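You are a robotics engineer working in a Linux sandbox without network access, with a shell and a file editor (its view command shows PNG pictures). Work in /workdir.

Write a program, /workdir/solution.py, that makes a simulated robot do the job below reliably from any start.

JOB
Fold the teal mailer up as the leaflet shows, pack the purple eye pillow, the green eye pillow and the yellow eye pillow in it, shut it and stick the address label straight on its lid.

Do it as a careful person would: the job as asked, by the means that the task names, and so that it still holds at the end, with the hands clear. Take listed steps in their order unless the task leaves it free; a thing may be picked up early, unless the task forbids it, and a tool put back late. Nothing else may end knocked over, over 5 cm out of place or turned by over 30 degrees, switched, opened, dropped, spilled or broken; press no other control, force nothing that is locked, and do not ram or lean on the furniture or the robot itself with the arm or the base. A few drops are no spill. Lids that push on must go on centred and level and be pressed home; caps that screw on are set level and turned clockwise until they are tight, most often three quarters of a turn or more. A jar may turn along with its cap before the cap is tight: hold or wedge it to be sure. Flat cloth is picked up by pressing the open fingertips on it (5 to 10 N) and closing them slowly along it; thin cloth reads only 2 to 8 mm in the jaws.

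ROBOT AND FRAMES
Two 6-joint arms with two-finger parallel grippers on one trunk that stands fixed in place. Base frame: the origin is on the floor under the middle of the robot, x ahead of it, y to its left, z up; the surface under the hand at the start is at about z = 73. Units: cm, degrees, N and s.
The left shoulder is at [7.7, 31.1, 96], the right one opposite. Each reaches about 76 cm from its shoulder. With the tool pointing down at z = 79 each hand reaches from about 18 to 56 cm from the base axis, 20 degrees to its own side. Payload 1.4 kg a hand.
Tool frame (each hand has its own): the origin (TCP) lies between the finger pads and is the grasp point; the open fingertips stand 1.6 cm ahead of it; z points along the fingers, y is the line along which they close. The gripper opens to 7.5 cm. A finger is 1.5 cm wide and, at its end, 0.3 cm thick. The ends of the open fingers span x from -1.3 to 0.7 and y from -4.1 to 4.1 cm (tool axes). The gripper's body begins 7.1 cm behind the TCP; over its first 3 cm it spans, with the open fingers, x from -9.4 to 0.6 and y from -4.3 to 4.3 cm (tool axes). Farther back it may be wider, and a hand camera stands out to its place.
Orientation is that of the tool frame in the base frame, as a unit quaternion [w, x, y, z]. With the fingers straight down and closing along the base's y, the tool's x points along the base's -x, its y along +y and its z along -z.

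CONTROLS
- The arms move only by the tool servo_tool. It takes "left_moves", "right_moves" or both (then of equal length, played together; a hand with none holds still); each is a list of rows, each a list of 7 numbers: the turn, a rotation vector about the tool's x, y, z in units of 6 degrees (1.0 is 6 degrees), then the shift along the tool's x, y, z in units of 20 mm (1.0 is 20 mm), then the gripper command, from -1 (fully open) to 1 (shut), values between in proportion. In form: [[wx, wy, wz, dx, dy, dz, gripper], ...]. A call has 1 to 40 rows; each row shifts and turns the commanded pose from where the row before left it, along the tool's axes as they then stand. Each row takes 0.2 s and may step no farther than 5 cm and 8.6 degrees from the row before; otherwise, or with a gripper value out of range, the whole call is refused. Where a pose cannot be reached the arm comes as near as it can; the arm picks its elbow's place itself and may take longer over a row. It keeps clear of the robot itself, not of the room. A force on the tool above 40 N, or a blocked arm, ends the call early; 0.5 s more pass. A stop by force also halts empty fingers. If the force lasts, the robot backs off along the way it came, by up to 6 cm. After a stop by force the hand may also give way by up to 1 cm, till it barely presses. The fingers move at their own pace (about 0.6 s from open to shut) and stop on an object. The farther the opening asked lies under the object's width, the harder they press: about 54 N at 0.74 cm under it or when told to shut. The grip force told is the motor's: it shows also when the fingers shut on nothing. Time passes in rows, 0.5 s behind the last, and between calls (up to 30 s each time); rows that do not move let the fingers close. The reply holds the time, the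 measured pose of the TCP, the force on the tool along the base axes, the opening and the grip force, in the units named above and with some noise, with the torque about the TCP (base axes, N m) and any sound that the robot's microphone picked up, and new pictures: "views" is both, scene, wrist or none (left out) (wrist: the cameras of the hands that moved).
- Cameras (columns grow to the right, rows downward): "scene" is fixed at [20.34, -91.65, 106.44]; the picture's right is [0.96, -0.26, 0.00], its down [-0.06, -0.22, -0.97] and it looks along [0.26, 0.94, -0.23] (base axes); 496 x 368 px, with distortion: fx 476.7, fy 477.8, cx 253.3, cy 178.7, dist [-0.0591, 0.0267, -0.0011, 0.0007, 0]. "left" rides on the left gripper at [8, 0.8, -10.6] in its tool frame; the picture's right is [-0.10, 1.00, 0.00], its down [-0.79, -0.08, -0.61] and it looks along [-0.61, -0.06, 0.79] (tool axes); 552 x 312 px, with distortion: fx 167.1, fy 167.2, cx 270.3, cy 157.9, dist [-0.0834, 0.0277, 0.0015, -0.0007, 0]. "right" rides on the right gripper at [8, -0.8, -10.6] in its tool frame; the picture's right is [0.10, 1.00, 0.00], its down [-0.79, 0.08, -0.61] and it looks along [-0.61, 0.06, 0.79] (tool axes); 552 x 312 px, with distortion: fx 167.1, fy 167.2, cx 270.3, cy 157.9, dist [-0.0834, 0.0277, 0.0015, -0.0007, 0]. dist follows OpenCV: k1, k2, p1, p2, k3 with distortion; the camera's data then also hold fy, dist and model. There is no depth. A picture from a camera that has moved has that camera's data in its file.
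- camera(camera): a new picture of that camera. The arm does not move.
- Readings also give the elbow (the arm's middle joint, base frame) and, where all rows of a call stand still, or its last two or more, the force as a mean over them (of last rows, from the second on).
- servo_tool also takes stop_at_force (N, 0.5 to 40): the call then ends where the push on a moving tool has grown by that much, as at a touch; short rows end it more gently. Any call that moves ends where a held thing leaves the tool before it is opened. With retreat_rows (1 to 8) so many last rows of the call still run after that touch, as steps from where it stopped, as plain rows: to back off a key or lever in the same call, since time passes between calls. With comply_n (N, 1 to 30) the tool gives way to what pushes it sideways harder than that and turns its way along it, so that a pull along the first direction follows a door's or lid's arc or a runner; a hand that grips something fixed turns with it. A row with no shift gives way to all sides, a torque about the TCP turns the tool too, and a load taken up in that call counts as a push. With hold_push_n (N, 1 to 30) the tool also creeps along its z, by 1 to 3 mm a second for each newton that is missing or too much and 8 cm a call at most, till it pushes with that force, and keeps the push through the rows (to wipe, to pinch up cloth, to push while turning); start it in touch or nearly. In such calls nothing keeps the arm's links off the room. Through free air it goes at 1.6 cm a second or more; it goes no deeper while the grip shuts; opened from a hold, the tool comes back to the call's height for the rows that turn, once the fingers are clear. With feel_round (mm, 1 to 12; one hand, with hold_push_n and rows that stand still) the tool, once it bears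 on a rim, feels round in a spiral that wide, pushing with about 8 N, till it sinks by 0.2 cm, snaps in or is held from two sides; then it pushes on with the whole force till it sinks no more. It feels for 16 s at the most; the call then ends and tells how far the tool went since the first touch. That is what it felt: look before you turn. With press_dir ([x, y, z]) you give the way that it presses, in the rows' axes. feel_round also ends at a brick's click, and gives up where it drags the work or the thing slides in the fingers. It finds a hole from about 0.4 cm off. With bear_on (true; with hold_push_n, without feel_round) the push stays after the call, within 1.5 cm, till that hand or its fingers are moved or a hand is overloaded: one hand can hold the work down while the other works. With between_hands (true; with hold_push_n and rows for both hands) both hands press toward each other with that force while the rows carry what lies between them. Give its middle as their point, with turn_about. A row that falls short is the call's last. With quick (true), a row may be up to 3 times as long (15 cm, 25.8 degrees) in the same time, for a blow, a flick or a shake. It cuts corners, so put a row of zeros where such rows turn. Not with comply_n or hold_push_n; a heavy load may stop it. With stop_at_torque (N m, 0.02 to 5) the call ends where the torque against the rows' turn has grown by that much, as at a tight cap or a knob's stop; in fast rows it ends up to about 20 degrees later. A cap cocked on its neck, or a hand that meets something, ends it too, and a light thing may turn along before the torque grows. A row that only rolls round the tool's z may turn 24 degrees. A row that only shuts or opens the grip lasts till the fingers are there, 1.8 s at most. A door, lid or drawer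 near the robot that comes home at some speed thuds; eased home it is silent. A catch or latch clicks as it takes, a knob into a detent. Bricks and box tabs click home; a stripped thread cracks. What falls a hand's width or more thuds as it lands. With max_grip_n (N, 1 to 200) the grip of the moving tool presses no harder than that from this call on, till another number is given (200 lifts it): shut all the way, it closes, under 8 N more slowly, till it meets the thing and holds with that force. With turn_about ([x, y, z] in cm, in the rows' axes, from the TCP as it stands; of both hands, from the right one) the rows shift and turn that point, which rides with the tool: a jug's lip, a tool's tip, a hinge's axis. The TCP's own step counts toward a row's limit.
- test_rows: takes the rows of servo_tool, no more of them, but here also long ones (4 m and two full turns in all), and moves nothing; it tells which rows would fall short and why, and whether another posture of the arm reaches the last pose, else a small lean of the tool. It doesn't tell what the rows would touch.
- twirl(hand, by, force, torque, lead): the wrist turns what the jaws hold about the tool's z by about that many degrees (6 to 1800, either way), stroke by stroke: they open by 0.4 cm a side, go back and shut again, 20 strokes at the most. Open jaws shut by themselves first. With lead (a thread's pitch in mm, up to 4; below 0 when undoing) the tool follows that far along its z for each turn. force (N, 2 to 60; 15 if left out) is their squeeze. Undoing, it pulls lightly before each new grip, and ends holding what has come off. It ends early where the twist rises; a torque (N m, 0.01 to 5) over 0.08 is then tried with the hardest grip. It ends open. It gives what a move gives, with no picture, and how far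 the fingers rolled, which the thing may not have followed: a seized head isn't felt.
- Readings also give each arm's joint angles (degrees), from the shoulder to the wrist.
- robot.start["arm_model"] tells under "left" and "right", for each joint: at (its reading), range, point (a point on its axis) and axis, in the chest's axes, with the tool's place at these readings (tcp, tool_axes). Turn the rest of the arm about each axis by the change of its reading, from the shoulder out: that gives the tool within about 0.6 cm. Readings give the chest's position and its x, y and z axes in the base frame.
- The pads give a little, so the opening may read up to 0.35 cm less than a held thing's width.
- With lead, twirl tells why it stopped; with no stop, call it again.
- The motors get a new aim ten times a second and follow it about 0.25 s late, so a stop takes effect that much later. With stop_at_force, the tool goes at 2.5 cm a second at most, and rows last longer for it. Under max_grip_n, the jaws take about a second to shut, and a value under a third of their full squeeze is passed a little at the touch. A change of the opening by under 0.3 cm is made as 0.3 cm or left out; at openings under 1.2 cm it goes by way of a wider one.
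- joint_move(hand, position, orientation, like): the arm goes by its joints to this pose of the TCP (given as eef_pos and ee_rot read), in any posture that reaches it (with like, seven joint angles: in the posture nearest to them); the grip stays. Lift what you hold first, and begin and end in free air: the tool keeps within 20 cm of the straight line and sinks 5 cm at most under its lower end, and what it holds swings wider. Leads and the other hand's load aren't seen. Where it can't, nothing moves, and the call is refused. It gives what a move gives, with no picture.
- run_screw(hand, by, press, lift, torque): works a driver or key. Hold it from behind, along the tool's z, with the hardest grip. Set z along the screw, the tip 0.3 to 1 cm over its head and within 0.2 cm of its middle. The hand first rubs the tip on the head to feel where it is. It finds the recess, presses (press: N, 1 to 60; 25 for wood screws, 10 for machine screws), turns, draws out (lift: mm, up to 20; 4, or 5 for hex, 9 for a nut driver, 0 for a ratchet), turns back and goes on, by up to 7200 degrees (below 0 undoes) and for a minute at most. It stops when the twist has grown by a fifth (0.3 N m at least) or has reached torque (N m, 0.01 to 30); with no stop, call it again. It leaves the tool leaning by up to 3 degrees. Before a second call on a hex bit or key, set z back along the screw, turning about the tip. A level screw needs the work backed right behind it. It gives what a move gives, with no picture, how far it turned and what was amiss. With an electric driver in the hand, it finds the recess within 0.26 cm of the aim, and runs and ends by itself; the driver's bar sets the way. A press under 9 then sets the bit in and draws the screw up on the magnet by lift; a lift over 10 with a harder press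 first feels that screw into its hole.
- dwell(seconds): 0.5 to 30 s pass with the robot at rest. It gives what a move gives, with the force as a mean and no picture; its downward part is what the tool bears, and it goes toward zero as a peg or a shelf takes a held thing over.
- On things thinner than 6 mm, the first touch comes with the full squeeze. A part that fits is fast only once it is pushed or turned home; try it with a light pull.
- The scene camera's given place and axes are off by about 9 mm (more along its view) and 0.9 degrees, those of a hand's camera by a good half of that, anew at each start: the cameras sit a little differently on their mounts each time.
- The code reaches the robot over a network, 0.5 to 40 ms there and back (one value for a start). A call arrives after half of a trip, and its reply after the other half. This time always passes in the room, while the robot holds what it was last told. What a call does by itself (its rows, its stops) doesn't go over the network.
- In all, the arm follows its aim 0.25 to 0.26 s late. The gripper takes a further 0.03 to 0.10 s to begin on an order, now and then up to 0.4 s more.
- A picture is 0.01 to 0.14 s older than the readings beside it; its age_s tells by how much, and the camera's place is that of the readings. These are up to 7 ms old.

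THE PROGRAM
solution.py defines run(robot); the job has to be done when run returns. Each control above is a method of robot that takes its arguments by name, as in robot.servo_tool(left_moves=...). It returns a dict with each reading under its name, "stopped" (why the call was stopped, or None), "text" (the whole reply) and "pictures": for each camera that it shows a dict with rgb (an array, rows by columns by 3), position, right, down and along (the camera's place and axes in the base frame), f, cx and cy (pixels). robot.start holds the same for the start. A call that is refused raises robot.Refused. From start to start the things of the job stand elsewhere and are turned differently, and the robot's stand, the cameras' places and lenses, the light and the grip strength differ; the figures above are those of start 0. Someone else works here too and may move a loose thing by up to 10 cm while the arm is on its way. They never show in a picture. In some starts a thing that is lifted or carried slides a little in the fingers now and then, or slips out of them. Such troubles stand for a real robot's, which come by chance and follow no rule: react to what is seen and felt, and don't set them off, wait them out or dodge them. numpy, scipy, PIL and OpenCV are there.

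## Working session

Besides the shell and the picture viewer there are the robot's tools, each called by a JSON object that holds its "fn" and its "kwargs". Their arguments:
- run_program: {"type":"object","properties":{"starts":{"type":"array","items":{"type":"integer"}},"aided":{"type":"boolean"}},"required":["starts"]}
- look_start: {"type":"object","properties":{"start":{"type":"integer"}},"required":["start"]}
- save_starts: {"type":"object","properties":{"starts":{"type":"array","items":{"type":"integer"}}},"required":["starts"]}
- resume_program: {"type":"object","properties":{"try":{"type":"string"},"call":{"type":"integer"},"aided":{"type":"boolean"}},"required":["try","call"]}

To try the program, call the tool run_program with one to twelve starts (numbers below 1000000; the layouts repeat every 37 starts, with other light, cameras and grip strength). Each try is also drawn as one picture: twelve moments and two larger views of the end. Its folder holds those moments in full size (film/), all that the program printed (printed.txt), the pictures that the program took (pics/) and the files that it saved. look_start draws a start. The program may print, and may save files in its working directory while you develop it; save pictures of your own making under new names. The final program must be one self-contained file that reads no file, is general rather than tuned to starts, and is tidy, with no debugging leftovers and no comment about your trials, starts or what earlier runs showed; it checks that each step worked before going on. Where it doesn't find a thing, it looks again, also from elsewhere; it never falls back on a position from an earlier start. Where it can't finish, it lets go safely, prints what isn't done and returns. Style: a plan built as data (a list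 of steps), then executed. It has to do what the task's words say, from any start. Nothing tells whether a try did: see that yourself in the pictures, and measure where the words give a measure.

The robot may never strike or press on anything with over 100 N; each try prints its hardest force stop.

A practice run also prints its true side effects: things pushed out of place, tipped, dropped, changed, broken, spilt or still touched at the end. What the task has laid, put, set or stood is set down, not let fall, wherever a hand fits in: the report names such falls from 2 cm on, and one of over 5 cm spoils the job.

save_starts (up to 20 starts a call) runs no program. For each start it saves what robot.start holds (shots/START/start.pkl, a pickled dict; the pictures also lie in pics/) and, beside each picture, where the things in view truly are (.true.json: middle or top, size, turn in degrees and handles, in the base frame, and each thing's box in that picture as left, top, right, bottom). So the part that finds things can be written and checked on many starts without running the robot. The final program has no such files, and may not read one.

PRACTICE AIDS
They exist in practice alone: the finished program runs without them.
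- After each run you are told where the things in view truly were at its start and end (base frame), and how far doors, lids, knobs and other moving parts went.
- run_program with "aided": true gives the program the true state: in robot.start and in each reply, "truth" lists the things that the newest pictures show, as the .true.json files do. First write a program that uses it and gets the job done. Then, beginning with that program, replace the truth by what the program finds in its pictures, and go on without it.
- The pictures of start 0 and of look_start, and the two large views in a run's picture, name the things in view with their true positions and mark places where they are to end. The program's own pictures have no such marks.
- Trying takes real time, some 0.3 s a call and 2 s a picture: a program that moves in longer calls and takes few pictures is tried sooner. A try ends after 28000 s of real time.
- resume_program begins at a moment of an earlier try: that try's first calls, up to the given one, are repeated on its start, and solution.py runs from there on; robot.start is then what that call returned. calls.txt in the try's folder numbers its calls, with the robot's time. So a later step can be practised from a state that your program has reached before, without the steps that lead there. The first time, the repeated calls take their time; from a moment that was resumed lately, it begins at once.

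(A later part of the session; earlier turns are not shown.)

```bash
cd /workdir && cmp solution.py runs/144_start304/solution.py && echo "solution.py is the file that ran" && ls runs/144_start304/film && python3 - <<'E'
import cv2,numpy as np,glob
starts=[304,313,314,318,305,306,309,310,312,320,323,330]
num=lambda f:int(f.split('/')[-1].split('_')[0])
def tile(f,s,crop=None):
    im=cv2.imread(f); im=im[crop] if crop else im
    im=cv2.resize(im,(400,226),interpolation=cv2.INTER_AREA); cv2.putText(im,f'{s}',(5,18),0,.6,(0,255,255),2); return im
T=[tile(sorted(glob.glob(f'runs/144_start{s}/pics/*_left.png'),key=num)[-1],s,np.s_[0:215,85:465]) for s in starts]
cv2.imwrite('v/end144.png',np.vstack([np.hstack(T[i:i+4]) for i in range(0,12,4)]))
# label against the box, from the true places of the side walls' tops and the label's true turn
D={304:(43.8,14.2,49.8,-5.9,-75),313:(44,15.3,48.3,-5.3,-79),314:(45.2,12.1,49.4,-8.6,-79),318:(40.5,8.3,44.8,-12.3,-77),305:(39.8,11.8,44,-8.8,-80),306:(43.4,10.6,47.8,-10,-78),309:(44.7,10.3,49.4,-10.2,-75),310:(44.6,10.6,48.3,-10.1,-80),312:(43.5,15.8,47,-4.9,-80),320:(42.3,13.5,47.1,-7,-80),323:(44,12.7,47.3,-8.1,-80),330:(44.4,12.7,48.9,-7.9,-75)}
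print({s:round(float(d[4]-np.degrees(np.arctan2(d[3]-d[1],d[2]-d[0]))),1) for s,d in D.items()})
# the left camera's picture that shows most of the yellow pillow next to the tray, late in the run
T=[]
for s in starts:
    F=sorted(glob.glob(f'runs/144_start{s}/pics/*.png'),key=num); cams=[f.split('_')[-1][:-4] for f in F]
    lone=[i for i in range(30,len(F)-2) if cams[i]=='left' and cams[i+1]=='right' and cams[i+2]=='scene' and cams[i-1]=='left']
    T.append(tile(F[lone[0]] if lone else F[-1],s))
    print(s,[num(F[i]) for i in lone],end='; ')
cv2.imwrite('v/pack144.png',np.vstack([np.hstack(T[i:i+4]) for i in range(0,12,4)]))
E
```

```text
solution.py is the file that ran
00_0s.png
01_79s.png
02_165s.png
03_253s.png
04_352s.png
05_399s.png
06_513s.png
07_638s.png
08_710s.png
09_740s.png
10_764s.png
11_830s.png
{304: -1.6, 313: -0.8, 314: -0.5, 318: 1.2, 305: -1.5, 306: -0.1, 309: 2.1, 310: -0.1, 312: 0.4, 320: -3.2, 323: 1.0, 330: 2.7}
304 [80, 407]; 313 [91, 407]; 314 [94, 395]; 318 [80, 517]; 305 [91, 511]; 306 [83, 463]; 309 [94, 473]; 310 [443]; 312 [91, 500]; 320 [77, 398]; 323 [91, 404]; 330 [89, 460]; 
```

View /workdir/v/end144.png

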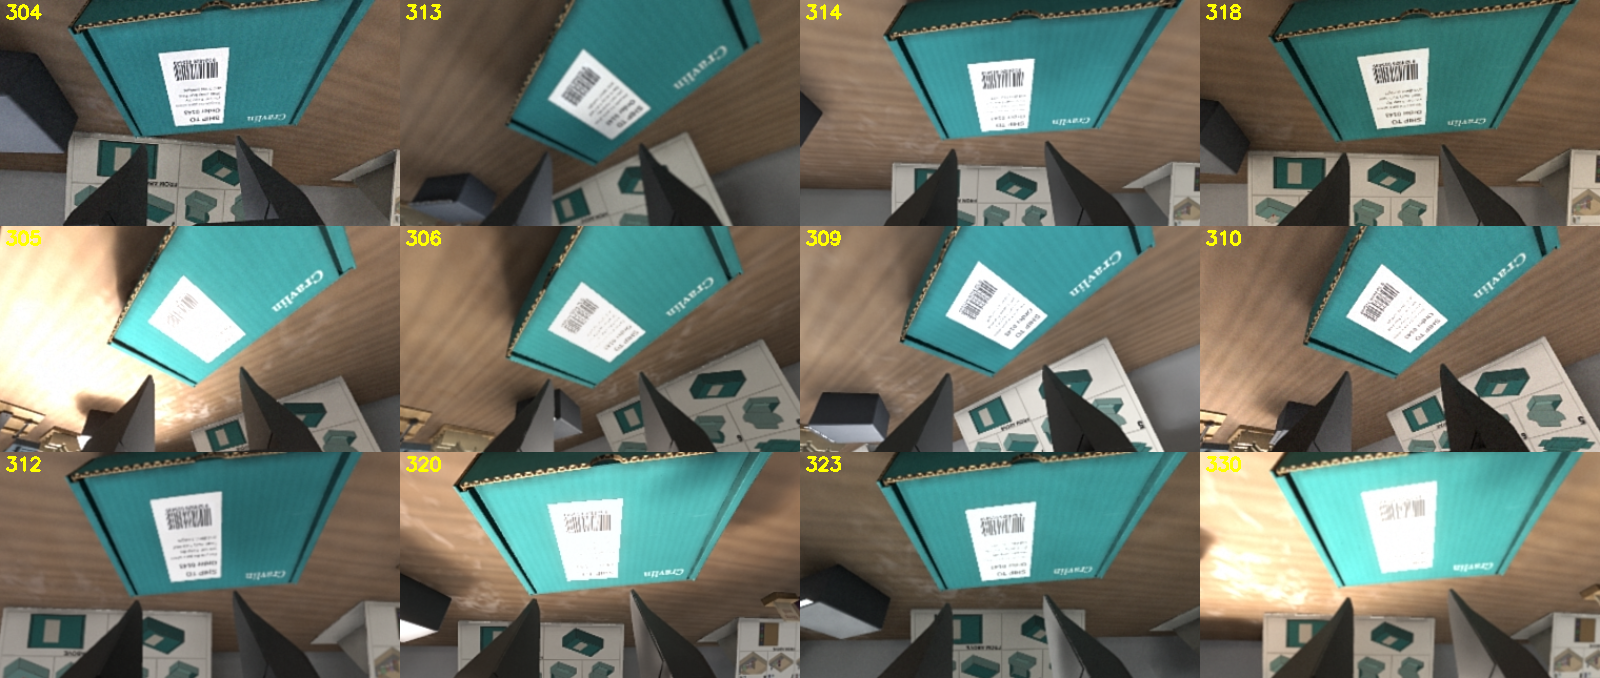

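View /workdir/v/pack144.png

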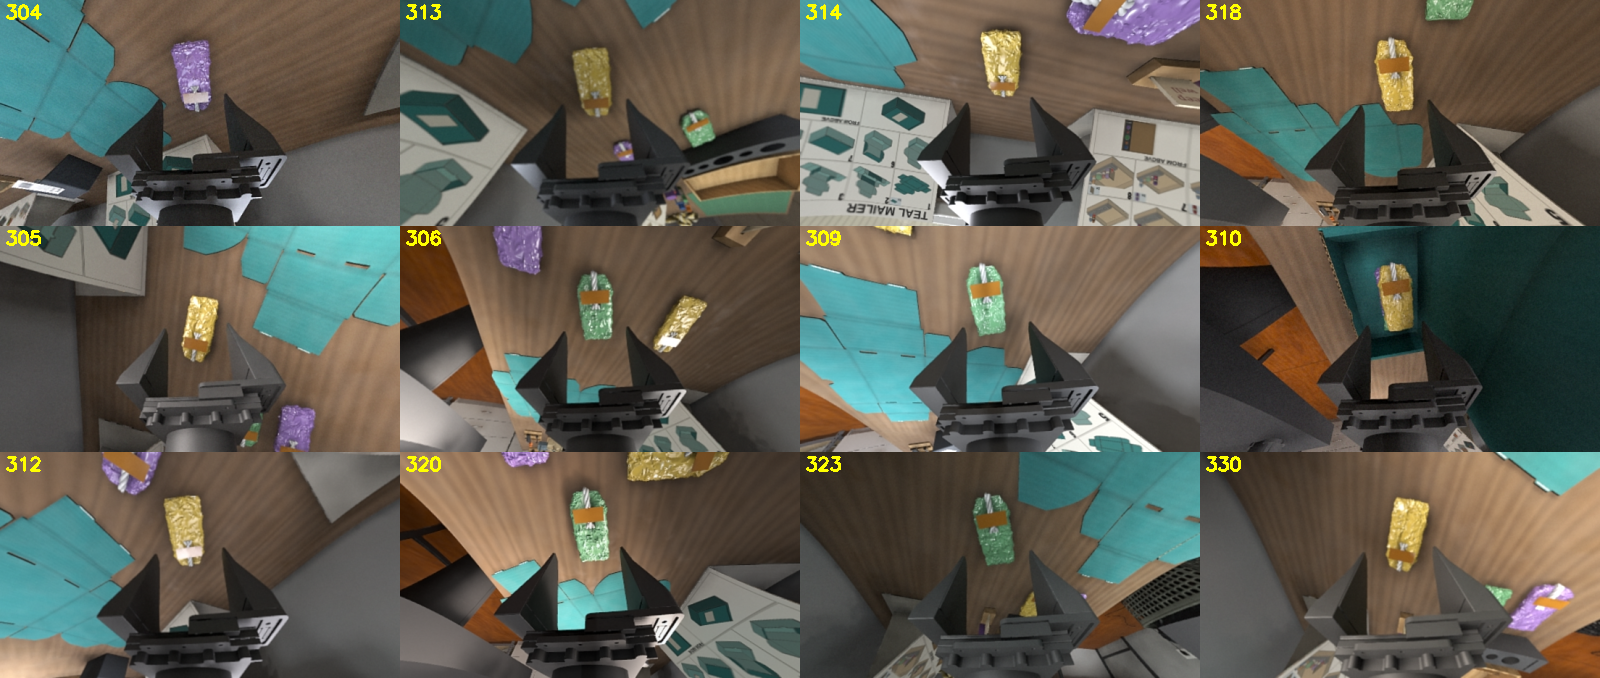

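```bash
cd /workdir && python3 - <<'E'
import cv2,numpy as np
P={304:407,313:407,314:395,318:517,305:511,306:463,309:473,310:443,312:500,320:398,323:404,330:460}
T=[]
for s,n in P.items():
    im=cv2.resize(cv2.imread(f'runs/144_start{s}/pics/{n}_left.png')[0:190,160:380],(330,285),interpolation=cv2.INTER_CUBIC)
    cv2.putText(im,str(s),(5,18),0,.6,(0,255,255),2); T.append(im)
cv2.imwrite('v/pack144.png',np.vstack([np.hstack(T[i:i+4]) for i in range(0,12,4)]))
E
grep -nE "open\(|pickle|imwrite|imread|/workdir|truth|^import|^from" solution.py
```

```text
6:import collections
7:import contextlib
8:import copy
9:import itertools
10:import re
12:import cv2
13:import numpy as np
14:from scipy.optimize import minimize
15:from scipy.spatial import cKDTree
16:from scipy.spatial.transform import Rotation
```

View /workdir/v/pack144.png

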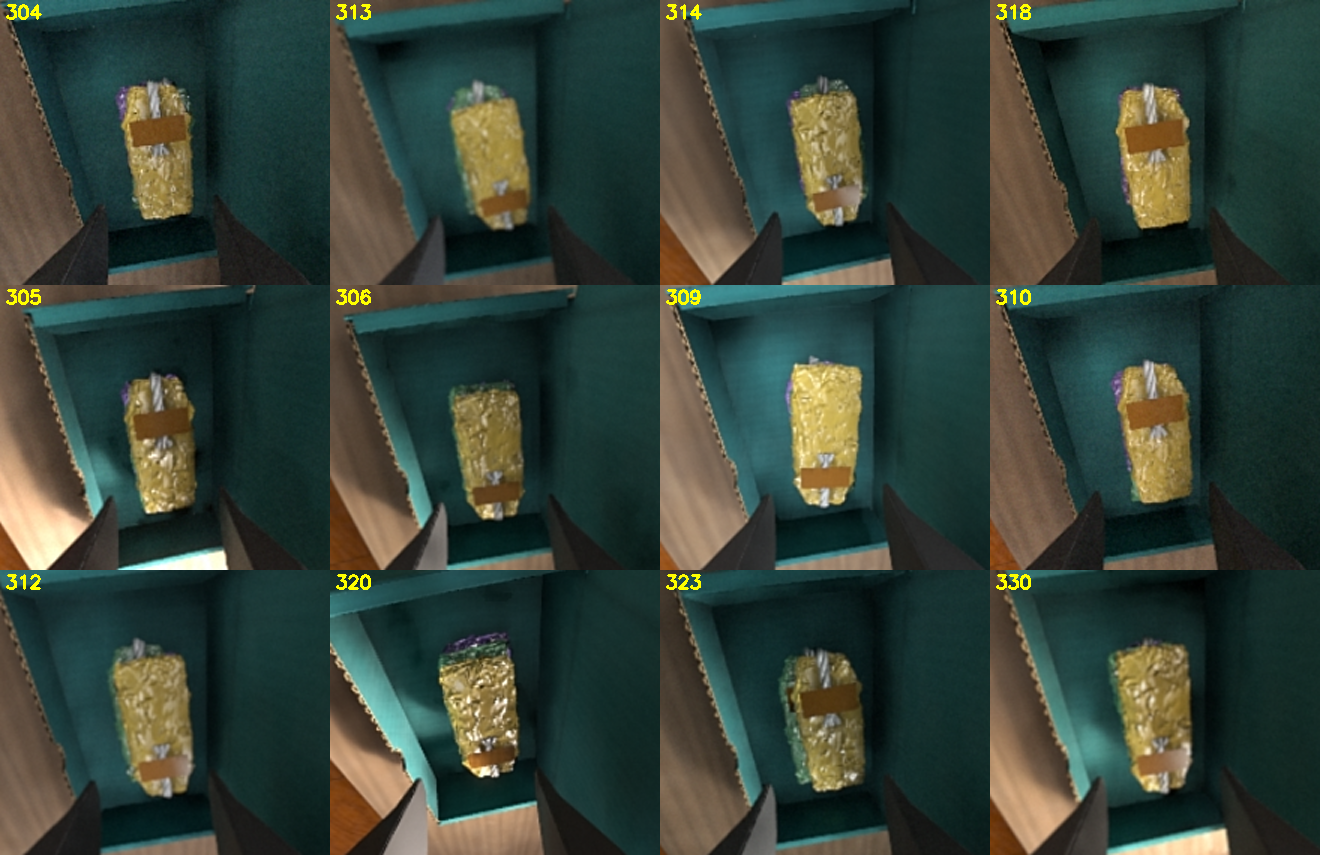

